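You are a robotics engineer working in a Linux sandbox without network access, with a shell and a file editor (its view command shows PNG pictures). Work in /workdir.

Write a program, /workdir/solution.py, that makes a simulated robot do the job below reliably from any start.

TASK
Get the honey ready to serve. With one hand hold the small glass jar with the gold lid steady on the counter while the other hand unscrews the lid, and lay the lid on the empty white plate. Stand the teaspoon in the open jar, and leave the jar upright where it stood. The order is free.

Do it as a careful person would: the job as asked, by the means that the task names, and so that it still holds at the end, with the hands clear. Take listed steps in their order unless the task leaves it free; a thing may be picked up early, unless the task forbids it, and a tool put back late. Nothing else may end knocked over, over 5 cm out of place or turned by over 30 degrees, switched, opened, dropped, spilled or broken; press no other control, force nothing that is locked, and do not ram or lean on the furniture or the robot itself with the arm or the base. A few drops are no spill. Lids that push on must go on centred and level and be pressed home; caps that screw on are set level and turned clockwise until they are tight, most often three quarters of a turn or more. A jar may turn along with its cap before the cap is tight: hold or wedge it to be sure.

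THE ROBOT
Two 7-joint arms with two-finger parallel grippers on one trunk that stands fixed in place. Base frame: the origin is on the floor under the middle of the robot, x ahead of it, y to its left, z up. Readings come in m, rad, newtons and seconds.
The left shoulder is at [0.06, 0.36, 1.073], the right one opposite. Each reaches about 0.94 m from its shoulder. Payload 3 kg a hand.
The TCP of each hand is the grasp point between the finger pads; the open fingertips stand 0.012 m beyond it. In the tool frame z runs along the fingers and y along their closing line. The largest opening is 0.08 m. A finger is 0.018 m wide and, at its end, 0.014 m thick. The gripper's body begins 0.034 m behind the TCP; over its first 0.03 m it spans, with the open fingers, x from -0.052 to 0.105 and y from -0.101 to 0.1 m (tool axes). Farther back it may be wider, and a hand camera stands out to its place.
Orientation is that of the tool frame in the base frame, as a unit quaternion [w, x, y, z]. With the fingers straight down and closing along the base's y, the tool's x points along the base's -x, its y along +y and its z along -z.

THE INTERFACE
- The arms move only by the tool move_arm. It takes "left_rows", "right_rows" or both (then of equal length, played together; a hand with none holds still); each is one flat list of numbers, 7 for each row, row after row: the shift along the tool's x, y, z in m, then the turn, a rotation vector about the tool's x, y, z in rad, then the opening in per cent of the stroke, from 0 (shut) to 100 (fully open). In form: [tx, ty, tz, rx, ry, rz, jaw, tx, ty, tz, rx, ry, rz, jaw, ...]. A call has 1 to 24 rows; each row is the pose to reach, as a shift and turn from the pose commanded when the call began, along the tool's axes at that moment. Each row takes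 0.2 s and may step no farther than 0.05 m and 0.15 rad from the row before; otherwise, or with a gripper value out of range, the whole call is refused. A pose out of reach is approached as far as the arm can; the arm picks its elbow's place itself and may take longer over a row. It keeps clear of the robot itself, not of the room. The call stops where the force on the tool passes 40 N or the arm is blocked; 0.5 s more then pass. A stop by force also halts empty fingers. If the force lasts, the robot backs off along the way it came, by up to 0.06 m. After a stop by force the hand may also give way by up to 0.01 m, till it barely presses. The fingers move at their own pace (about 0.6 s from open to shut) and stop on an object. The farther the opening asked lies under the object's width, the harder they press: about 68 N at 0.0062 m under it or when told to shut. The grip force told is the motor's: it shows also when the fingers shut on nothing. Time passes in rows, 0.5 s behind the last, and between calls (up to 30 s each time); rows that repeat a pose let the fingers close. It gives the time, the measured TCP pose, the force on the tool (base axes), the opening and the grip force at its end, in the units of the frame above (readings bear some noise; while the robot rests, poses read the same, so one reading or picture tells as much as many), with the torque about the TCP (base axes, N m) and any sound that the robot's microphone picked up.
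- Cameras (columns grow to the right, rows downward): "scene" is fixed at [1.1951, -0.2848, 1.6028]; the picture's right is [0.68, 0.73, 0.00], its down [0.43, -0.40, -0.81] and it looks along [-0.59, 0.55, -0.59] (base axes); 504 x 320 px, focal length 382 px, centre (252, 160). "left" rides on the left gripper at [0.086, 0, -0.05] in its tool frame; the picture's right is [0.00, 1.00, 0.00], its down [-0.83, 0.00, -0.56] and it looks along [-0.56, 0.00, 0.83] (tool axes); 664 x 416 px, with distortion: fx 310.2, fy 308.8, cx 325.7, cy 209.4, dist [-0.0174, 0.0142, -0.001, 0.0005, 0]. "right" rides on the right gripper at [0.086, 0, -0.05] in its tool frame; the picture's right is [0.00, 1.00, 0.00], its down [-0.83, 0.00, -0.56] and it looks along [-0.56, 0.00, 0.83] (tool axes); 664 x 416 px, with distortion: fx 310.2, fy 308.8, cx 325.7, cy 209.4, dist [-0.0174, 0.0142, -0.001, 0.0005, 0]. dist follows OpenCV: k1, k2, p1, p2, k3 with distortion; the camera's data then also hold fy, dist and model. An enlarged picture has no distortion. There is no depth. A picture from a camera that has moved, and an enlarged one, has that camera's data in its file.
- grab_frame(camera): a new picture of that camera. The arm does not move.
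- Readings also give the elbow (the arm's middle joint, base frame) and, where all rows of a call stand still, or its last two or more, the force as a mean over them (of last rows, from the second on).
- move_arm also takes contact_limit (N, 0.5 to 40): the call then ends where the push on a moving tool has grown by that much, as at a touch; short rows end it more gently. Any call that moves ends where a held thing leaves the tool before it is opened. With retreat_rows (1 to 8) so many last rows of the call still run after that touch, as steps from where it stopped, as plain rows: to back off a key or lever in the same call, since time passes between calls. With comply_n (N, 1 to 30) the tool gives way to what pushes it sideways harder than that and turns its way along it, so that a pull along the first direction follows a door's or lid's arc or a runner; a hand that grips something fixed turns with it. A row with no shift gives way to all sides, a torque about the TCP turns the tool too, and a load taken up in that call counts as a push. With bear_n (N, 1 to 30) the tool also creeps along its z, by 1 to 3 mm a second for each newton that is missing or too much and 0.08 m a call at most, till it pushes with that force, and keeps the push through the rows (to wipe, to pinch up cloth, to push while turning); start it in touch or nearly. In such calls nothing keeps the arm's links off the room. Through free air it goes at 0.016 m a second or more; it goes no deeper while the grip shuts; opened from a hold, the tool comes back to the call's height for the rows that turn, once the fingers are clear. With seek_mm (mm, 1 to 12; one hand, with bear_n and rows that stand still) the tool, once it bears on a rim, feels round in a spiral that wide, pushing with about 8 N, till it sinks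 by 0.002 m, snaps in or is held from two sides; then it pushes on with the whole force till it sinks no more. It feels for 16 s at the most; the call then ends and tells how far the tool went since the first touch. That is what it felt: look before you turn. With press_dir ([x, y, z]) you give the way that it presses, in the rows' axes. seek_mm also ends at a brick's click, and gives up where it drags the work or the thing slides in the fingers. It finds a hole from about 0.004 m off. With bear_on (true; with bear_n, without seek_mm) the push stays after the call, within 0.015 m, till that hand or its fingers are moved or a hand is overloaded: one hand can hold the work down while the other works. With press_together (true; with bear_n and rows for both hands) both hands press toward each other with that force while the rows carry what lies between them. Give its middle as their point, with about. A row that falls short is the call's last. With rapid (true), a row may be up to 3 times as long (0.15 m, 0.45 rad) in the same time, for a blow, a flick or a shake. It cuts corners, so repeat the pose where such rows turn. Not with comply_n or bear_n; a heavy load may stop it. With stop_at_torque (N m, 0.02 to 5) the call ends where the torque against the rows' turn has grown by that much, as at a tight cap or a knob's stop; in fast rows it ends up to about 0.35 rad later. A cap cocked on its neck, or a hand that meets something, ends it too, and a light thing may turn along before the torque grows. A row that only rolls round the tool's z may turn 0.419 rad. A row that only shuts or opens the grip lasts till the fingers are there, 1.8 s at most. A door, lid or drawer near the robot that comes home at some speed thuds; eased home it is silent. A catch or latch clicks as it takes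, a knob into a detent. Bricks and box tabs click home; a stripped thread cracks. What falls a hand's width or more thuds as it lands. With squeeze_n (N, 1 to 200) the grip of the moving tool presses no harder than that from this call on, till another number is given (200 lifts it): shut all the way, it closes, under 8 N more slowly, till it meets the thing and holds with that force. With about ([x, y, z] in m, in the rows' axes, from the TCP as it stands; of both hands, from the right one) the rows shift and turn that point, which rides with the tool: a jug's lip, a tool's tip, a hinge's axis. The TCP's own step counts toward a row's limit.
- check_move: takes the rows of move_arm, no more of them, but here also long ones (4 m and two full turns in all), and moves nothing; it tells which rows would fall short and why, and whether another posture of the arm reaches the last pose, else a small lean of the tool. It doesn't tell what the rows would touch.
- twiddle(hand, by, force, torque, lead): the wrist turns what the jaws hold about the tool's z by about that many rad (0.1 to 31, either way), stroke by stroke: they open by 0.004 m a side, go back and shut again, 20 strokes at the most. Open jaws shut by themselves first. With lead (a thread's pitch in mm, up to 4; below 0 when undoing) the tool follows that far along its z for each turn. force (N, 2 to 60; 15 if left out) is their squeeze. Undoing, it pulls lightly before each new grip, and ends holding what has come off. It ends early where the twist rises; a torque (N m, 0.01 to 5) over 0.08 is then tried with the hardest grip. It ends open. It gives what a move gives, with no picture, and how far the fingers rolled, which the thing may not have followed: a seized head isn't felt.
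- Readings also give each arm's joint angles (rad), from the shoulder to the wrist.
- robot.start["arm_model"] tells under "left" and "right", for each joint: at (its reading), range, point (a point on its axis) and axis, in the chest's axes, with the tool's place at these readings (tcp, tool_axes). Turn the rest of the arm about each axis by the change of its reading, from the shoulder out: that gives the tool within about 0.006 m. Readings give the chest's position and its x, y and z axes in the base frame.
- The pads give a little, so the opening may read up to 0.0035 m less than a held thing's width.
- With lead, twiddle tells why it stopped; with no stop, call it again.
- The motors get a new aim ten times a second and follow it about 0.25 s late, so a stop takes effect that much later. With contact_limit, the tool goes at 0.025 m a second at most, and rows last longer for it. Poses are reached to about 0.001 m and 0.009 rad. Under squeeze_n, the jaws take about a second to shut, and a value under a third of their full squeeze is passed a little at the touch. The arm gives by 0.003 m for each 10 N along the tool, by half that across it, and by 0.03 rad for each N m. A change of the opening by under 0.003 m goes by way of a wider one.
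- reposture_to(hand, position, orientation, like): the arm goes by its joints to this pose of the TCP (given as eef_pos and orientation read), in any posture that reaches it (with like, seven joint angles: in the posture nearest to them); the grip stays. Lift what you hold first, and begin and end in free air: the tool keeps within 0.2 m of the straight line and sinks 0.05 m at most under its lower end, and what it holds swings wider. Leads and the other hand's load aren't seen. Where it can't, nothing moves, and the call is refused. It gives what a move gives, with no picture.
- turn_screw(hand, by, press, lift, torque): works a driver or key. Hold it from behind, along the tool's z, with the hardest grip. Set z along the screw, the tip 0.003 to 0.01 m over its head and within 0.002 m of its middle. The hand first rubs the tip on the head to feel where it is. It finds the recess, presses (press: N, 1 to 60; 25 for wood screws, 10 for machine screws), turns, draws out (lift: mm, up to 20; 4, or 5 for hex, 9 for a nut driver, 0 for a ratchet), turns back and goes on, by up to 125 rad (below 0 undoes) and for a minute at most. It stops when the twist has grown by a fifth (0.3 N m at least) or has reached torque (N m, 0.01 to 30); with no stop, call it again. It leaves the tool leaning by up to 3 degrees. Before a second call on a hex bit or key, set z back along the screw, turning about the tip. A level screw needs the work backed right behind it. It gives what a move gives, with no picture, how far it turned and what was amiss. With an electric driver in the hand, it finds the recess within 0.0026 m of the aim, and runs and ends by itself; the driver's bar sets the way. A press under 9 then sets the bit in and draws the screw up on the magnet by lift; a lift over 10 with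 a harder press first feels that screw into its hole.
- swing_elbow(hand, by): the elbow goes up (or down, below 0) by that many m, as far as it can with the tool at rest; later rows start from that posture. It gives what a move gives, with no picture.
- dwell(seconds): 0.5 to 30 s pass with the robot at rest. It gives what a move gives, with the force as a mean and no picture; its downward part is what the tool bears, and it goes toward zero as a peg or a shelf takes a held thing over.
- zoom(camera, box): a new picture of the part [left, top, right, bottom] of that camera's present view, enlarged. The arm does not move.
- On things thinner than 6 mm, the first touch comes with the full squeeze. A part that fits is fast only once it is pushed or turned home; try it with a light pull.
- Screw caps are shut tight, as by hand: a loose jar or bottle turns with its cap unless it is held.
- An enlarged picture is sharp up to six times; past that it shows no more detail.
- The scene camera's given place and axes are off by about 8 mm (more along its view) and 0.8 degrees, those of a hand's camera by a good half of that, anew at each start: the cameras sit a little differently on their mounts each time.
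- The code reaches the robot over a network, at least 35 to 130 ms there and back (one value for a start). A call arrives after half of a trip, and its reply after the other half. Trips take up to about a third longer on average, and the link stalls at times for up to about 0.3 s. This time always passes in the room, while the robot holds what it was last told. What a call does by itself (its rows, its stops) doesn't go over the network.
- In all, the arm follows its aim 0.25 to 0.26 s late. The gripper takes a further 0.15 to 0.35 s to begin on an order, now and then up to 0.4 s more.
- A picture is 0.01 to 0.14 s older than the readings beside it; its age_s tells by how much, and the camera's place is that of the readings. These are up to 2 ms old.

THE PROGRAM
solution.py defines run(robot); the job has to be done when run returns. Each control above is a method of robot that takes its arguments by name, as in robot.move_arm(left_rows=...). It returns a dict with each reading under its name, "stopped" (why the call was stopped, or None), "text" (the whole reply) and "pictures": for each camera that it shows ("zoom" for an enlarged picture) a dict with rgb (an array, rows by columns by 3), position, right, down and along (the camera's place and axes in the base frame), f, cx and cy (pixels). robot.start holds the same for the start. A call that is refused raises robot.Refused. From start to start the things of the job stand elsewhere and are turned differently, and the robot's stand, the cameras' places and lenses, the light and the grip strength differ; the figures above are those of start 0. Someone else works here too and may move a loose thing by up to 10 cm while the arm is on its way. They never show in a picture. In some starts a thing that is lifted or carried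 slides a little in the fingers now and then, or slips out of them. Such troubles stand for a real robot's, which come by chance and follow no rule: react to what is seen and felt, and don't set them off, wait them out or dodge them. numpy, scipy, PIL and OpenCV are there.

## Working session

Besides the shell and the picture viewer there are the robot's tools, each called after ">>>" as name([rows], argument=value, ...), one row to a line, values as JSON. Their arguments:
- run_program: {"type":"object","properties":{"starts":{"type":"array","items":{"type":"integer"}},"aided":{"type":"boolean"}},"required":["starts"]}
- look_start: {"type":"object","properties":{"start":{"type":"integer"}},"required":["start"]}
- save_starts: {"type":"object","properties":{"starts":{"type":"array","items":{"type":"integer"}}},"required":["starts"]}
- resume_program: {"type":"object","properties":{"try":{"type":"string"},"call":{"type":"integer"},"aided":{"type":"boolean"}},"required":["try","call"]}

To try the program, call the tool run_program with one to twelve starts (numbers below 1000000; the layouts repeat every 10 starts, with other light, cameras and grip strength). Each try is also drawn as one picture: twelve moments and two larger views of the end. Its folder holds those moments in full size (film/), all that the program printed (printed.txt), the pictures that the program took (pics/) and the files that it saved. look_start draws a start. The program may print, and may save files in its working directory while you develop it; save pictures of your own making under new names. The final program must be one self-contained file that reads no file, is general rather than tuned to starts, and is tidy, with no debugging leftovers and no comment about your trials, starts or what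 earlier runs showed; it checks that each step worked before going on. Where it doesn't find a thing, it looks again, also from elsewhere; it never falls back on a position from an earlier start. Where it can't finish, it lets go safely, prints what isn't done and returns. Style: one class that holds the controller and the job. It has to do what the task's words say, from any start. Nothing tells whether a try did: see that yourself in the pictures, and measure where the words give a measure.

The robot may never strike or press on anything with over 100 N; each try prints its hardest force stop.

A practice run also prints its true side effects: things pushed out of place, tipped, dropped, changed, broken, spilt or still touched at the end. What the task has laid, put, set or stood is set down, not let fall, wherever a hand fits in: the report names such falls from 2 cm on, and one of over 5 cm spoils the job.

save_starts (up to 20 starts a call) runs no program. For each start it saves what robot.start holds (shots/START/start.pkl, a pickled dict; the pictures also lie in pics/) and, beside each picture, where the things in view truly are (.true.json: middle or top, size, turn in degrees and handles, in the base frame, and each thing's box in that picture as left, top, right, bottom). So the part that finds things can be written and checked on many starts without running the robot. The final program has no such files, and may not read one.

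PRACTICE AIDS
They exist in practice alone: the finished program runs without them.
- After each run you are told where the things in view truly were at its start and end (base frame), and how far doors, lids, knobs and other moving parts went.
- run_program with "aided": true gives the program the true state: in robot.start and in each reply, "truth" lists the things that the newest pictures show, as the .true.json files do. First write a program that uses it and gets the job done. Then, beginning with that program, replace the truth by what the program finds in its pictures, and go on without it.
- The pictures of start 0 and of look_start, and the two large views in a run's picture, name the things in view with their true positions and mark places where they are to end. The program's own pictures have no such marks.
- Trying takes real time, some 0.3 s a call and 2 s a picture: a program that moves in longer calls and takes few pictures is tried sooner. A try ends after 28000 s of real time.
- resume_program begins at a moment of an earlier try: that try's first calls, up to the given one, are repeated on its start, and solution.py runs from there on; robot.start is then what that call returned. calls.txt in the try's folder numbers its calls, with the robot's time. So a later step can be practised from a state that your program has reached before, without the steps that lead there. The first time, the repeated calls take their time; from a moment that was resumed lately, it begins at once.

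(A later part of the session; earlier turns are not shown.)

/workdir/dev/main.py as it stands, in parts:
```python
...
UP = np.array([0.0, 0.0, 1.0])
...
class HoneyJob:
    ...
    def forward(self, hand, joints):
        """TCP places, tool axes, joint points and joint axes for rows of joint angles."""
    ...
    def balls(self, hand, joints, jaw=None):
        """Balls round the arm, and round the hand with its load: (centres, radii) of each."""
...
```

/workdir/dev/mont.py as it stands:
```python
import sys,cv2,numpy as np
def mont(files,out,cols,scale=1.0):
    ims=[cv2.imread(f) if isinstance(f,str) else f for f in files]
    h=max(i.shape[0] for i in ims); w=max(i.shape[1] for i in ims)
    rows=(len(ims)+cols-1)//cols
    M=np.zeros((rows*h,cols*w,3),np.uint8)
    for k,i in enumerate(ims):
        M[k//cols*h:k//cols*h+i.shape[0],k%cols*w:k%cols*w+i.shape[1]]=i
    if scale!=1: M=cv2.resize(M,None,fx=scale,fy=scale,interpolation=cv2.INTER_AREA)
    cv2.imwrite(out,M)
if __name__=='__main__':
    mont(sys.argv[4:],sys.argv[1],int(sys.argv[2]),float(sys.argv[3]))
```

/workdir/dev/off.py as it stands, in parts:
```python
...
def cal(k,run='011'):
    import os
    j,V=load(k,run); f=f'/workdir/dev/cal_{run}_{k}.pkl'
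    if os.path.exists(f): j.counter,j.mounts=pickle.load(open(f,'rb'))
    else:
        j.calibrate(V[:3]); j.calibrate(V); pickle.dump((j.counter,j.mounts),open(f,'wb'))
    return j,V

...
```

>>> resume_program(try="027_start2", call=57, aided=true)

```text
start 2: the program ran to its end; ended at 259 s after 76 calls; force stops 0; side effects: teaspoon is still touched; picture: runs/031_start2/film.png
truly, at the start (base frame, m): honey jar middle [0.844, 0.137, 0.973], turned -74.0 degrees; side plate middle [1.112, 0.196, 0.935], turned 111.0 degrees; teaspoon middle [0.677, -0.071, 0.932], turned -54.0 degrees; honey jar top [0.844, 0.137, 0.929], turned -74.0 degrees
truly, at the end (base frame, m): honey jar middle [0.799, 0.042, 0.973], turned -74.0 degrees; side plate middle [1.072, 0.201, 0.935], turned 110.0 degrees; teaspoon middle [0.93, 0.225, 0.962], turned -9.0 degrees; honey jar top [0.799, 0.042, 0.929], turned -74.0 degrees; lid middle [0.799, 0.042, 1.017], turned -74.0 degrees; middle unit top drawer middle [0.795, 0.207, 0.77], slid to 0.0 (shut 0.0, open 0.48)
truly, parts that move: middle unit top drawer slides from 0 (shut) to 480 (open) mm: 0 at the start, 0 to 0 on the way, 0 at the end
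 0.944] 11 plate [1.11  0.196 0.935] 111.0 0
  drag [0.935  0.2226 0.9472] F [-0.3, -0.8, 4.4] spoon [0.957 0.219 0.942] 10 plate [1.11  0.196 0.935] 111.0 0
  up [0.9353 0.2235 0.9654] F [-0.8, -0.1, -0.5] spoon [0.957 0.22  0.96 ] 9 plate [1.11  0.196 0.935] 111.0 0
press 5.0 [0.9693 0.2172 0.946 ] F [0.8, -1.4, 4.0] spoon [0.991 0.214 0.941] 8 plate [1.11  0.196 0.935] 111.0 0
  drag [0.958  0.2193 0.9462] F [1.6, 0.0, 5.2] spoon [0.979 0.216 0.941] 9 plate [1.107 0.197 0.938] 112.0 4
  drag [0.946  0.2215 0.9469] F [0.2, -1.4, 4.5] spoon [0.967 0.218 0.942] 10 plate [1.107 0.197 0.938] 112.0 3
  drag [0.9335 0.2231 0.9474] F [-0.6, 0.5, 6.3] spoon [0.955 0.22  0.942] 10 plate [1.108 0.197 0.935] 112.0 0
  up [0.9334 0.223  0.9632] F [0.0, 0.1, 0.1] spoon [0.955 0.22  0.958] 10 plate [1.108 0.197 0.935] 112.0 0
press 6.0 [0.9671 0.2183 0.946 ] F [0.1, 0.0, 6.1] spoon [0.989 0.215 0.941] 8 plate [1.108 0.197 0.935] 112.0 0
  drag [0.9554 0.2199 0.9459] F [1.5, -0.3, 5.1] spoon [0.977 0.217 0.94 ] 8 plate [1.104 0.197 0.939] 111.0 4
  drag [0.9433 0.2213 0.9462] F [0.6, -0.1, 4.3] spoon [0.965 0.218 0.941] 9 plate [1.103 0.197 0.94 ] 111.0 6
  drag [0.9313 0.2231 0.9472] F [1.4, -0.9, 6.0] spoon [0.953 0.22  0.942] 10 plate [1.104 0.197 0.935] 111.0 0
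  up [0.9309 0.2241 0.9614] F [0.7, 0.0, -0.1] spoon [0.952 0.221 0.957] 10 plate [1.104 0.197 0.935] 111.0 0
press 4.5 [0.9637 0.2191 0.9458] F [0.4, 0.3, 5.3] spoon [0.985 0.216 0.94 ] 8 plate [1.104 0.197 0.935] 111.0 0
  drag [0.9526 0.2207 0.9463] F [1.5, -0.7, 4.8] spoon [0.974 0.217 0.941] 9 plate [1.095 0.198 0.935] 111.0 0
  drag [0.9403 0.222  0.9463] F [3.2, -1.1, 4.0] spoon [0.962 0.219 0.941] 9 plate [1.086 0.2   0.937] 112.0 2
  drag [0.9282 0.2247 0.947 ] F [0.0, -0.6, 4.3] spoon [0.95  0.221 0.942] 10 plate [1.084 0.2   0.938] 112.0 3
  up [0.928  0.224  0.9629] F [0.3, 0.2, -0.7] spoon [0.949 0.221 0.959] 11 plate [1.085 0.2   0.935] 112.0 0
press 3.5 [0.9444 0.2215 0.946 ] F [1.0, -0.2, 2.1] spoon [0.966 0.219 0.94 ] 8 plate [1.085 0.2   0.935] 112.0 0
  drag [0.9327 0.2239 0.9467] F [2.9, -1.0, 4.1] spoon [0.954 0.221 0.941] 9 plate [1.077 0.2   0.936] 111.0 1
  drag [0.9212 0.2254 0.9474] F [1.3, -1.1, 4.2] spoon [0.943 0.222 0.943] 10 plate [1.071 0.201 0.936] 110.0 1
  drag [0.9098 0.2281 0.948 ] F [0.3, -0.3, 3.2] spoon [0.931 0.225 0.944] 11 plate [1.072 0.201 0.935] 110.0 0
  up [0.9085 0.2281 0.9667] F [-0.3, 0.3, -0.3] spoon [0.93  0.225 0.962] 11 plate [1.072 0.201 0.935] 110.0 0
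```

```bash
cd /workdir/dev && cat > t25.py <<'EOF'
from off import *
from scipy.optimize import minimize
j,V=cal(2); j.room[:]=1; h='left'; ch=j.chains[h]; j.jaw[h]=0.008
sh=ch['points'][1]; pl=np.array([1.112,0.196]); u=np.append((pl-sh[:2])/np.linalg.norm(pl-sh[:2]),0)
F=3*UP+2.3*u
for ang,L in ((44,0.125),(25,0.125),(-62,0.122),(0,0.13)):
  d=np.array([np.sin(np.radians(ang)),0,np.cos(np.radians(ang))]); piv=np.array([-0.005*np.sign(ang),0,0.008])
  def geo(q):
    p,t,_,_=j.forward(h,q); p,t=p[0],t[0]; tipc=p+t@(piv+(L-0.012)*d)
    return tipc-0.009*UP,p,t,np.cross(t@d*(L-0.012),F)@t[:,1]
  res=[]
  for seed in range(30):
    rng=np.random.default_rng(seed)
    q0=np.array([0.2,1.2,0,0.6,0,0.5,-0.8])+rng.uniform(-1,1,7)*[0.2,0.1,1.0,0.1,2.6,0.5,2.6]
    f=lambda q:-(geo(q)[0]-sh)@u
    cons=[dict(type='eq',fun=lambda q:[geo(q)[0][2]-j.counter-0.007,np.cross(u,geo(q)[0]-sh)[2]]),
          dict(type='ineq',fun=lambda q:np.concatenate([(c[0,:,2]-r-j.counter-m) for (c,r),m in zip(j.balls(h,q),(0.02,0.008))]+[[0.05-geo(q)[3],0.05+geo(q)[3],q[3]-0.58]]))]
    r=minimize(f,q0,constraints=cons,bounds=list(zip(ch['low']+0.12,ch['high']-0.12)),method='SLSQP')
    if r.success:
        c,p,t,M=geo(r.x); D=t@d; res.append((round(-r.fun,3),r.x.round(2),'tcp',np.linalg.norm(p[:2]-sh[:2]).round(3),(p[2]-j.counter).round(3),'z az',np.degrees(np.arctan2(t[1,2],t[0,2])-np.arctan2(u[1],u[0])).round(),'pitch',np.degrees(-np.arcsin(t[2,2])).round(),'spoon az',np.degrees(np.arctan2(D[1],D[0])-np.arctan2(u[1],u[0])).round(),'down',np.degrees(-np.arcsin(D[2])).round(),'y up',t[2,1].round(2),'x up',t[2,0].round(2),'M',M.round(2)))
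  print(ang); seen=set()
  for r in sorted(res,key=lambda r:-r[0]):
    if (r[0],r[6]) not in seen and len(seen)<4: print('  ',*r)
    seen.add((r[0],r[6]))
EOF
python3 t25.py
```

```text
44
   1.031 [-0.08  1.4   0.83  0.58 -0.    0.35 -2.2 ] tcp 0.937 0.074 z az -27.0 pitch 25.0 spoon az 23.0 down 30.0 y up 0.86 x up -0.27 M -0.05
   1.03 [ 0.48  1.6  -1.59  0.58  2.59  0.84 -2.42] tcp 0.935 0.075 z az -28.0 pitch 25.0 spoon az 21.0 down 30.0 y up 0.86 x up -0.28 M -0.05
   1.029 [ 0.4   1.43 -0.9   0.58  0.47  0.35  1.96] tcp 0.936 0.069 z az 22.0 pitch 30.0 spoon az -28.0 down 26.0 y up -0.86 x up -0.11 M 0.01
   1.023 [ 0.01  1.28  0.54  0.6  -1.57  0.75 -3.53] tcp 0.923 0.07 z az 34.0 pitch 30.0 spoon az -16.0 down 26.0 y up -0.86 x up -0.12 M 0.05
25
   1.042 [ 0.31  1.36 -0.53  0.58  0.24  0.25  1.96] tcp 0.939 0.07 z az 13.0 pitch 30.0 spoon az -15.0 down 26.0 y up -0.86 x up 0.04 M 0.05
   1.042 [ 0.01  1.34  0.48  0.58  0.    0.27 -2.14] tcp 0.938 0.071 z az -15.0 pitch 30.0 spoon az 13.0 down 27.0 y up 0.87 x up 0.02 M 0.05
   1.042 [-0.03  1.37  0.61  0.58 -0.    0.23 -2.01] tcp 0.939 0.074 z az -17.0 pitch 26.0 spoon az 11.0 down 30.0 y up 0.87 x up -0.21 M -0.05
   1.04 [ 0.49  1.59 -1.54  0.58  2.34  0.73 -2.5 ] tcp 0.935 0.071 z az -19.0 pitch 30.0 spoon az 10.0 down 27.0 y up 0.87 x up -0.01 M 0.05
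-62
   1.011 [-0.11  1.42  0.94  0.58 -0.    0.45  0.89] tcp 0.932 0.073 z az -35.0 pitch 25.0 spoon az 36.0 down 30.0 y up -0.84 x up 0.35 M 0.05
   1.01 [ 0.47  1.61 -1.62  0.58  2.67  0.95  0.72] tcp 0.93 0.073 z az -35.0 pitch 25.0 spoon az 35.0 down 30.0 y up -0.84 x up 0.35 M 0.05
   1.009 [ 0.37  1.36 -0.73  0.58 -0.08  0.5  -0.86] tcp 0.929 0.067 z az 34.0 pitch 31.0 spoon az -38.0 down 26.0 y up 0.83 x up 0.22 M -0.01
   1.009 [-0.16  1.61  1.64  0.58 -2.6   0.98 -0.7 ] tcp 0.928 0.07 z az 35.0 pitch 29.0 spoon az -36.0 down 28.0 y up 0.84 x up 0.27 M 0.01
0
   1.052 [ 0.16  1.33 -0.02  0.58 -0.    0.14 -1.66] tcp 0.94 0.074 z az 1.0 pitch 27.0 spoon az 1.0 down 27.0 y up 0.88 x up 0.11 M 0.05
   1.052 [ 0.14  1.33  0.03  0.58 -0.    0.14 -1.48] tcp 0.94 0.074 z az -1.0 pitch 27.0 spoon az -1.0 down 27.0 y up 0.88 x up -0.11 M -0.05
   1.052 [ 0.16  1.33 -0.02  0.58  0.01  0.14  1.47] tcp 0.94 0.074 z az 0.0 pitch 27.0 spoon az 0.0 down 27.0 y up -0.88 x up -0.1 M -0.05
   1.046 [ 0.5   1.49 -1.1   0.58  1.59  0.34  0.94] tcp 0.934 0.074 z az 1.0 pitch 27.0 spoon az 1.0 down 27.0 y up -0.88 x up -0.11 M -0.05
```

```bash
cd /workdir && ls && wc -l src/*.py && cat solution.py | head -80
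```

```text
dev
old
pics
runs
shots
solution.py
src
start0
   78 src/00_head.py
  172 src/10_kin.py
  125 src/20_motion.py
  143 src/30_camera.py
  243 src/35_find.py
  143 src/40_track.py
   98 src/50_handle.py
  197 src/60_jar.py
  120 src/70_spoon.py
   80 src/80_plate.py
   85 src/90_job.py
 1484 total
import sys; sys.path.insert(0,'/workdir/dev')
from harness import *
def run(robot):
    j=resumed(robot,'027_start2',57); h='left'
    _,grip,q=j.plan_picking([h],RAKE_GRIPS[:1],lambda *a:1); j.travel(h,q); j.sight('spoon',j.look(h))
    place,tool,tip=j.spoon_grasp(44,True); sh=0.02*j.heading(j.at['spoon'][2]); place=place+sh; tip=tip-tool.T@sh
    j.jaw[h]=0.03; j.move(h,place+0.06*UP,tool); j.move(h,place+0.02*UP,tool); j.touch_down(h,0.03); j.shift(h,0.002*UP)
    j.set_jaw(h,0,6); j.grasp(h,'spoon',0.001,0.012); j.carry_spoon(h,tip); j.shift(h,0.06*UP,step=0.012)
    away=j.at['plate']-j.chains[h]['points'][1,:2]; az=np.degrees(np.arctan2(*away[::-1])); a=j.heading(az); tool=j.aim(az,46)
    place=j.spot(j.chains[h]['points'][1,:2],0.04)+0.922*a
    j.go_to_best(h,[(place-0.05*a+0.1*UP,tool)]); j.move(h,place+0.02*UP,tool); j.move(h,place,tool)
    def st(tag):
        r=j.call('dwell',seconds=1.0); c,yaw,tilt=j.T['teaspoon']; p,t=j.pose(h); v=t.T@(c-p)
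        print(tag,p,'F',r[h+'_ft_force'],'spoon',c,tilt,'plate',*j.T['side plate'])
    for n in (4,5,6,4.5,3.5):
        j.move(h,place+np.append(j.T['side plate'][0][:2]-[1.112,0.196],0),tool)
        j.touch_down(h,0.03)
        p,t=j.pose(h); j.play(h,[(p,t)]*8,bear_n=n,press_dir=(-t.T@UP).tolist(),bear_on=True); st('press %.1f'%n)
        for k in range(3):
            p,t=j.pose(h); j.play(h,j.between((p,t),(p-0.012*a,t),0.002),bear_n=n,press_dir=(-t.T@UP).tolist(),bear_on=True); st('  drag')
        j.shift(h,0.02*UP,step=0.003); st('  up')
```

```bash
cd /workdir && cat src/00_head.py src/10_kin.py src/20_motion.py
```

```text
"""Open the honey jar, lay its lid on the plate and stand the teaspoon in the jar."""
import itertools
from types import SimpleNamespace

import cv2
import numpy as np
from scipy.optimize import least_squares
from scipy.spatial.transform import Rotation

HANDS = ("left", "right")
CAMERAS = HANDS + ("scene",)
SIDE = {"left": 1, "right": -1}
OTHER = {"left": "right", "right": "left"}
UP = np.array([0.0, 0.0, 1.0])

# The part of the room that is mapped (least x and y, size in x and y) and a first guess of its height.
AREA_CORNER, AREA_SIZE = np.array([0.25, -0.75]), np.array([1.1, 1.6])
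USUAL_COUNTER, FARTHEST = 0.9, 1.1
MAP_CELL, CLUTTER_HEIGHT = 0.01, 0.12

# Sizes of the things, in m.
JAR_RADIUS, JAR_HEIGHT, JAR_FLOOR, MOUTH_RADIUS = 0.035, 0.096, 0.004, 0.027
LID_RADIUS, LID_HEIGHT, LID_TOP, THREAD_PITCH = 0.030, 0.014, 0.099, 0.004
PLATE_RADIUS, PLATE_HEIGHT, PLATE_WELL = 0.099, 0.020, 0.006
SPOON_LENGTH, SPOON_HEIGHT = 0.140, 0.014
BULK = {"jar": (JAR_RADIUS, LID_TOP), "plate": (PLATE_RADIUS, PLATE_HEIGHT), "lid": (LID_RADIUS, PLATE_HEIGHT),
        "spoon": (0.015, SPOON_HEIGHT)}

# The gripper as balls in the tool frame: x, y, z, radius.
HAND_BALLS = np.array(
    [(0, y, z, 0.025) for y in (-0.078, -0.04, 0, 0.04, 0.078) for z in (-0.06, -0.085)]
    + [(-0.034, 0, -0.055, 0.019), (0.093, 0, -0.067, 0.021), (0.05, 0, -0.09, 0.02),
       (0, -0.058, -0.122, 0.032), (0, 0.09, -0.1, 0.015)])
OPENING = 0.08
FINGER_TIP, FINGER_HALF_WIDTH, FINGER_THICKNESS = 0.012, 0.009, 0.014
CAMERA_AT, CAMERA_DIP = np.array([0.086, 0.0, -0.05]), 34.0

# Poses of the left hand that show the counter, mirrored for the right: x, y, azimuth, pitch, camera up.
TOUR = ((0.62, 0.36, -70, 90, False), (0.55, 0.27, 80, 56, True), (0.78, 0.14, 10, 56, True),
        (0.52, 0.07, 10, 56, True))
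# The jar is held from the side, under its shoulder; the lid slantwise, so that the hands clear each other.
HOLD_PITCH, HOLD_HEIGHT, LID_PITCH, WIDEST_SWING = 8, 0.06, 55, 35
# Where both hands can work best.
WORK_SPOT, HANDY_DISTANCE = (0.58, 0.0), 0.915
# Ways to take the spoon's handle: the hand's lean from upright, and whether its camera is over the bowl.
SPOON_GRIPS = ((25, True), (40, True), (10, True), (25, False), (10, False))
RAKE_GRIPS = ((44, True), (36, True))
SQUEEZE, BACK_OFF, HOVER, CARRY_LIFT = 60, 0.075, 0.16, 0.02
MOST_STEPS, MOST_FAILURES_IN_A_ROW = 70, 4


class Setback(Exception):
    """A step did not work out; it may be tried again after a new look."""


class HoneyJob:
    """Controller, perception and job of the two-armed robot."""

    def __init__(self, robot):
        self.robot = robot
        self.state = dict(robot.start)
        self.rng = np.random.default_rng(0)
        self.chains = {hand: self.read_chain(hand) for hand in HANDS}
        self.jaw = {hand: OPENING for hand in HANDS}
        self.load = {hand: np.zeros((0, 4)) for hand in HANDS}
        self.mounts = {camera: np.zeros(6) for camera in CAMERAS}
        self.counter = USUAL_COUNTER
        self.bare = np.zeros(self.window(None, 0, MAP_CELL).shape[:2], bool)
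        self.room = np.zeros(self.bare.shape)
        self.front = AREA_CORNER[0]
        # Where each thing is (the spoon with its azimuth), its bulk, and which things want a new look near where.
        self.at, self.things, self.unsure = {}, {}, {}
        self.false_spoons = []
        self.held, self.grip_width = dict.fromkeys(HANDS), dict.fromkeys(HANDS)
        self.spoon_in_hand, self.tries_with_spoon = None, 0
        self.homes = {}
        self.lid_turned = 0
        self.surveyed = self.jar_open = self.lid_set_down = self.spoon_stands = self.inspected = False

    # ------------------------------------------------------------ geometry

    @staticmethod
    def heading(azimuth):
        """Level unit vector at that many degrees from the base's x."""
        return np.array([np.cos(np.radians(azimuth)), np.sin(np.radians(azimuth)), 0.0])

    @staticmethod
    def turn(axis, degrees):
        return Rotation.from_rotvec(np.radians(degrees) * np.asarray(axis, float)).as_matrix()

    @classmethod
    def aim(cls, azimuth, pitch, camera_up=True):
        """Tool axes with the fingers along azimuth, pitched down, and closing level."""
        ahead, pitch = cls.heading(azimuth), np.radians(pitch)
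        z = np.cos(pitch) * ahead - np.sin(pitch) * UP
        x = (np.sin(pitch) * ahead + np.cos(pitch) * UP) * (1 if camera_up else -1)
        return np.column_stack([x, np.cross(z, x), z])

    def spot(self, xy, height=0.0):
        """The point that high over the counter."""
        return np.array([xy[0], xy[1], self.counter + height])

    # ---------------------------------------------------------- kinematics

    def read_chain(self, hand):
        model = self.robot.start["arm_model"][hand]
        chest = np.array(self.robot.start["chest position"])
        chest_axes = np.array(self.robot.start["chest axes"])
        axes = np.array(model["axis"]) @ chest_axes
        axes /= np.linalg.norm(axes, axis=1, keepdims=True)
        low, high = np.array(model["range"]).T
        tool = Rotation.from_matrix((np.array(model["tool_axes"]) @ chest_axes).T).as_matrix()
        return {"at": np.array(model["at"]), "low": low, "high": high, "axes": axes, "tool": tool,
                "points": chest + np.array(model["point"]) @ chest_axes,
                "tcp": chest + np.array(model["tcp"]) @ chest_axes,
                "skew": np.cross(np.eye(3)[None], axes[:, None, :])}

    def forward(self, hand, joints):
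        """TCP places, tool axes, joint points and joint axes for rows of joint angles."""
        chain = self.chains[hand]
        change = np.atleast_2d(joints) - chain["at"]
        count = len(change)
        spin, shift = np.broadcast_to(np.eye(3), (count, 3, 3)), np.zeros((count, 3))
        points, axes = np.empty((count, 7, 3)), np.empty((count, 7, 3))
        for j, (point, axis, skew) in enumerate(zip(chain["points"], chain["axes"], chain["skew"])):
            points[:, j], axes[:, j] = spin @ point + shift, spin @ axis
            angle = change[:, j, None, None]
            spin = spin @ (np.eye(3) + np.sin(angle) * skew + (1 - np.cos(angle)) * (skew @ skew))
            shift = points[:, j] - spin @ point
        return spin @ chain["tcp"] + shift, spin @ chain["tool"], points, axes

    def inverse(self, hand, place, tool, joints, steps):
        """Joint angles near the given ones for these poses, and which of them arrive."""
        chain = self.chains[hand]
        for step in range(steps + 1):
            tcp, now, points, axes = self.forward(hand, joints)
            twist = Rotation.from_matrix(tool @ now.transpose(0, 2, 1)).as_rotvec()
            error = np.hstack([place - tcp, 0.25 * twist])
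            if step == steps:
                return joints, np.linalg.norm(error, axis=1) < 0.0015
            jacobian = np.concatenate([np.cross(axes, tcp[:, None] - points), 0.25 * axes], axis=2)
            normal = jacobian.transpose(0, 2, 1) @ jacobian + 2e-4 * np.eye(6)
            change = (jacobian @ np.linalg.solve(normal, error[..., None]))[..., 0]
            change *= np.minimum(1, 0.4 / (np.abs(change).max(axis=1, keepdims=True) + 1e-9))
            joints = np.clip(joints + change, chain["low"] + 0.03, chain["high"] - 0.03)

    def balls(self, hand, joints, jaw=None):
        """Balls round the arm, and round the hand with its load: (centres, radii) of each."""
        tcp, tool, points, axes = self.forward(hand, joints)
        shoulder, elbow, wrist = points[:, 1], points[:, 3], points[:, 5]
        hinge, inward, fingers = axes[:, 3], -SIDE[hand] * axes[:, 5], tool[:, :, 2]
        back = axes[:, 4] * np.sign(np.sum(axes[:, 4] * (elbow - wrist), axis=1))[:, None]
        arm = [((shoulder + elbow) / 2, 0.07), (elbow + 0.06 * hinge, 0.06), (elbow - 0.06 * hinge, 0.06),
               (wrist + 0.28 * back, 0.06), (wrist + 0.21 * back + 0.02 * inward, 0.06),
               (wrist + 0.14 * back + 0.07 * inward, 0.042), (wrist + 0.07 * back + 0.085 * inward, 0.042),
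               (wrist + 0.08 * inward, 0.054), (wrist + 0.03 * inward, 0.056), (wrist - 0.008 * inward, 0.052),
               (tcp - 0.25 * fingers, 0.047), (tcp - 0.2 * fingers, 0.046), (tcp - 0.145 * fingers, 0.046)]
        half = (self.jaw[hand] if jaw is None else jaw) / 2
        local = np.vstack([HAND_BALLS, self.load[hand]]
                          + [[(0, side * (half + 0.007), 0, 0.011), (0, side * (half + 0.012), -0.022, 0.012)]
                             for side in (-1, 1)])
        return ((np.stack([centre for centre, _ in arm], axis=1), np.array([radius for _, radius in arm])),
                (tcp[:, None] + local[:, :3] @ tool.transpose(0, 2, 1), local[:, 3]))

    def whole_arm(self, hand, joints=None, with_hand=True):
        """Centres and radii of all balls of an arm in one posture."""
        parts = self.balls(hand, self.joints(hand) if joints is None else joints)[:1 + with_hand]
        return np.vstack([centres[0] for centres, _ in parts]), np.concatenate([radii for _, radii in parts])

    @staticmethod
    def gap_to_posts(centres, radii, posts):
        """Least gap of each set of balls to upright cylinders (x, y, radius, top)."""
        if len(posts) == 0:
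            return np.ones(len(centres))
        posts = np.array(posts)
        out = np.linalg.norm(centres[:, :, None, :2] - posts[:, :2], axis=3) - posts[:, 2]
        over = centres[:, :, None, 2] - posts[:, 3]
        return (np.hypot(np.maximum(out, 0), np.maximum(over, 0)) - radii[:, None]).min(axis=(1, 2))

    def room_at(self, points):
        """Level distance of points from the nearest part of the counter that is not known to be free."""
        cells = np.clip(np.rint((points[..., :2] - AREA_CORNER) / MAP_CELL), 0, np.array(self.room.shape[::-1]) - 1)
        return self.room[cells[..., 1].astype(int), cells[..., 0].astype(int)]

    def clearance(self, hand, joints, touching=(), jaw=None, other=None):
        """Least gaps of the arm's links and of the hand to everything that is known.

        The hand may touch what `touching` names. `other` is the other arm's
        posture if not its present one, or False if it will be out of the way.
        """
        gaps = []
        for (centres, radii), skip in zip(self.balls(hand, joints, jaw), ((), touching)):
            posts = [post for name, thing in self.things.items() if name not in skip for post in thing]
            gap = self.gap_to_posts(centres, radii, posts)
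            over_clutter = np.maximum(centres[..., 2] - self.counter - CLUTTER_HEIGHT, 0)
            gap = np.minimum(gap, (np.hypot(self.room_at(centres), over_clutter) - radii).min(axis=1))
            if "counter" not in skip:
                gap = np.minimum(gap, (centres[..., 2] - radii).min(axis=1) - self.counter)
            if other is not False:
                far, far_radii = self.whole_arm(OTHER[hand], other, "hand" not in skip)
                square = (centres ** 2).sum(axis=2)[..., None] + (far ** 2).sum(axis=1) - 2 * centres @ far.T
                gap = np.minimum(gap, (np.sqrt(np.abs(square)) - radii[:, None] - far_radii).min(axis=(1, 2)))
            gaps.append(gap)
        return gaps

    def comfort(self, hand, joints, **setting):
        """1 for a posture with room all round, below 0 for one that must not be taken."""
        chain = self.chains[hand]
        arm_gap, hand_gap = self.clearance(hand, joints, **setting)
        to_limit = np.minimum(joints - chain["low"], chain["high"] - joints).min(axis=1)
        return np.minimum.reduce([(arm_gap - 0.015) / 0.03, (hand_gap - 0.003) / 0.015, (to_limit - 0.08) / 0.2,
                                  (joints[:, 3] - 0.55) / 0.35, np.ones(len(joints))])

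    def rate(self, hand, paths, start=None, seeds=14, **setting):
        """Follow each path (equally many poses) with the arm, from its best posture or from `start`.

        Gives each path's score (below 0 if it can't be followed) and its joint angles at every pose.
        """
        chain = self.chains[hand]
        places = np.array([[place for place, _ in path] for path in paths])
        tools = np.array([[tool for _, tool in path] for path in paths])
        if start is None:
            spread = self.rng.uniform(-1, 1, (seeds, 7)) * [0.9, 0.4, 1.1, 0.5, 2.6, 0.9, 2.6]
            start = np.vstack([self.joints(hand), np.array([0.3, 0.2, 0, 1.8, 0, 1.2, -0.7]) + spread])
        start = np.clip(np.atleast_2d(start), chain["low"], chain["high"])
        which, joints = np.repeat(np.arange(len(paths)), len(start)), np.tile(start, (len(paths), 1))
        least, trail = np.ones(len(which)), np.zeros((len(which), 0, 7))
        for k in range(places.shape[1]):
            if len(which):
                after, arrived = self.inverse(hand, places[which, k], tools[which, k], joints, 12 if k else 36)
                least = np.minimum(least, self.comfort(hand, after, **setting))
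                keep = arrived & (least > 0) & ((k == 0) | (np.abs(after - joints).max(axis=1) < 1.0))
                trail = np.concatenate([trail, after[:, None]], axis=1)[keep]
                which, joints, least = which[keep], after[keep], least[keep]
        scores, postures = np.full(len(paths), -1.0), np.zeros((len(paths), places.shape[1], 7))
        if len(which):
            elbow_high = self.forward(hand, trail[:, 0])[2][:, 3, 2] - chain["points"][1, 2]
            effort = np.abs(trail[:, 0] - self.joints(hand)).sum(axis=1) * (0.08 if self.held[hand] else 0.02)
            liking = least + 0.5 * elbow_high - 0.1 * trail[:, 0, 2] ** 2 - effort
            for n in np.argsort(liking):
                scores[which[n]], postures[which[n]] = 2 + least[n] - effort[n], trail[n]
        return scores, postures

    def choose(self, hand, paths, merit=0.0, **setting):
        """Index and joint angles of the best path, or None."""
        scores, postures = self.rate(hand, paths, **setting)
        if scores.max() <= 0:
            return None
        best = int(np.argmax(np.where(scores > 0, scores + merit, -np.inf)))
        return best, postures[best]

    # -------------------------------------------------------------- motion

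    def call(self, control, **arguments):
        reply = getattr(self.robot, control)(**arguments)
        self.state.update(reply)
        return reply

    def joints(self, hand):
        return np.array(self.state[hand + "_joint angles"])

    def pose(self, hand):
        w, x, y, z = self.state[hand + "_orientation"]
        return np.array(self.state[hand + "_eef_pos"]), Rotation.from_quat([x, y, z, w]).as_matrix()

    def width(self, hand):
        return self.state[hand + "_gripper_width"]

    @staticmethod
    def between(first, last, step=0.04, turn=0.12):
        """Evenly spaced poses after the first up to the last."""
        twist = Rotation.from_matrix(first[1].T @ last[1]).as_rotvec()
        count = int(max(1, np.ceil(np.linalg.norm(last[0] - first[0]) / step), np.ceil(np.linalg.norm(twist) / turn)))
        return [(first[0] + part * (last[0] - first[0]), first[1] @ Rotation.from_rotvec(part * twist).as_matrix())
                for part in np.arange(1, count + 1) / count]

    def play(self, hand, poses, **options):
        """Run through closely spaced poses; gives why the robot stopped early, or None."""
        place, tool = self.pose(hand)
        for first in range(0, len(poses), 24):
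            batch = poses[first:first + 24]
            rows = [float(value) for to, axes in batch
                    for value in (*(tool.T @ (to - place)), *Rotation.from_matrix(tool.T @ axes).as_rotvec(),
                                  100 * self.jaw[hand] / OPENING)]
            stopped = self.call("move_arm", **{hand + "_rows": rows}, **options)["stopped"]
            if stopped:
                return stopped
            place, tool = batch[-1]
        return None

    def move(self, hand, place, tool=None, step=0.03, turn=0.12, **options):
        """Straight line to a pose; gives why the robot stopped early, or None."""
        now = self.pose(hand)
        poses = self.between(now, (place, now[1] if tool is None else tool), step, turn)
        return self.play(hand, poses + poses[-1:], **options)

    def shift(self, hand, by, **options):
        return self.move(hand, self.pose(hand)[0] + by, **options)

    def set_jaw(self, hand, opening, squeeze=200):
        """Open or shut the fingers in place; gives the width they end at."""
        self.jaw[hand] = opening
        self.play(hand, [self.pose(hand)] * 4, squeeze_n=squeeze)
        return self.width(hand)

    def edge_risk(self, points):
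        """0 where a thing that falls stays on the counter, rising to 1 over the counter's edge."""
        return np.maximum(1 - (points[..., 0] - self.front) / (0.06 + 0.8 * (points[..., 2] - self.counter)), 0)

    def route(self, hand, goal, boldness):
        """Postures that lead to the goal with room to spare, a load low and over the counter; or None."""
        chain, start = self.chains[hand], self.joints(hand)
        vias = start + self.rng.uniform(0.1, 0.9, (160, 2, 1)).cumsum(axis=1) / 1.5 * (goal - start)
        vias += self.rng.normal(0, boldness, (160, 1, 7)) * self.rng.uniform(0.2, 1, (160, 1, 1))
        vias[:, :, 1] -= self.rng.uniform(0, 0.6, (160, 1))
        vias[0] = [start + (goal - start) / 3, goal - (goal - start) / 3]
        vias = np.clip(vias, chain["low"] + 0.06, chain["high"] - 0.06)
        corners = np.concatenate([np.tile(start, (160, 1, 1)), vias, np.tile(goal, (160, 1, 1))], axis=1)
        legs = np.diff(corners, axis=1)
        samples = corners[:, :-1, None] + np.linspace(0.1, 1, 10)[:, None] * legs[:, :, None]
        from_ends = [np.abs(samples - end).max(axis=3).reshape(160, -1) for end in (start, goal)]
        at_ends = np.minimum(*self.clearance(hand, np.array([start, goal])))
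        wanted = np.minimum.reduce([gap - 0.004 + 0.04 * far for gap, far in zip(at_ends, from_ends)]).clip(None, 0.05)
        lengths = np.linalg.norm(legs * [1.5, 1.5, 1.2, 1.2, 0.8, 0.8, 0.4], axis=2).sum(axis=1)
        if self.held[hand]:
            places, tools, _, _ = self.forward(hand, samples.reshape(-1, 7))
            loads = (places + tools @ self.load[hand][-1, :3]).reshape(160, -1, 3)
            lengths += 20 * loads[..., 2].mean(axis=1) + 15 * self.edge_risk(loads).mean(axis=1)
        for group in np.split(np.argsort(lengths), [1, 20, 60]):
            gaps = np.minimum(*self.clearance(hand, samples[group].reshape(-1, 7))).reshape(len(group), -1)
            for n in group[(gaps >= wanted[group]).all(axis=1)]:
                return corners[n, [0, 3]] if n == 0 else corners[n]
        return None

    def travel(self, hand, goal):
        """Go through free air to a posture, by the joints."""
        stride = 0.7
        for boldness in (0.2, 0.4, 0.4, 0.7, 0.7, 1.0):
            corners = self.route(hand, goal, boldness)
            if corners is None:
                continue
            try:
                for first, last in zip(corners, corners[1:]):
                    count = int(np.ceil(np.abs((last - first) * [1, 1, 1, 1, 0.7, 0.7, 0.4]).max() / stride + 1e-6))
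                    for joints in np.linspace(first, last, count + 1)[1:]:
                        self.reposture(hand, joints)
                return
            except self.robot.Refused:
                stride *= 0.6
        raise Setback(f"no free way for the {hand} arm")

    def reposture(self, hand, joints):
        place, tool, _, _ = self.forward(hand, joints)
        x, y, z, w = Rotation.from_matrix(tool[0]).as_quat().tolist()
        reply = self.call("reposture_to", hand=hand, position=place[0].tolist(), orientation=[w, x, y, z],
                          like=joints.tolist())
        self.check_hold(hand)
        if reply["stopped"]:
            raise Setback(f"the {hand} arm was stopped on its way: {reply['stopped']}")

    def go_to_best(self, hand, poses, merit=0.0):
        """Travel to the best of several poses in free air; gives its index."""
        choice = self.choose(hand, [[pose] for pose in poses], merit)
        if choice is None:
            raise Setback(f"the {hand} arm reaches none of the wanted poses")
        self.travel(hand, choice[1][0])
        return choice[0]

    def park(self, hand):
        """Take an arm up and out of the other's way."""
        if self.held[hand] == "jar":
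            self.let_go(hand)
        place = self.spot((0.42, 0.42 * SIDE[hand]), 0.34)
        if np.linalg.norm(self.pose(hand)[0] - place) > 0.02:
            self.go_to_best(hand, [(place, self.aim(0, 90, camera_up=False))])
```

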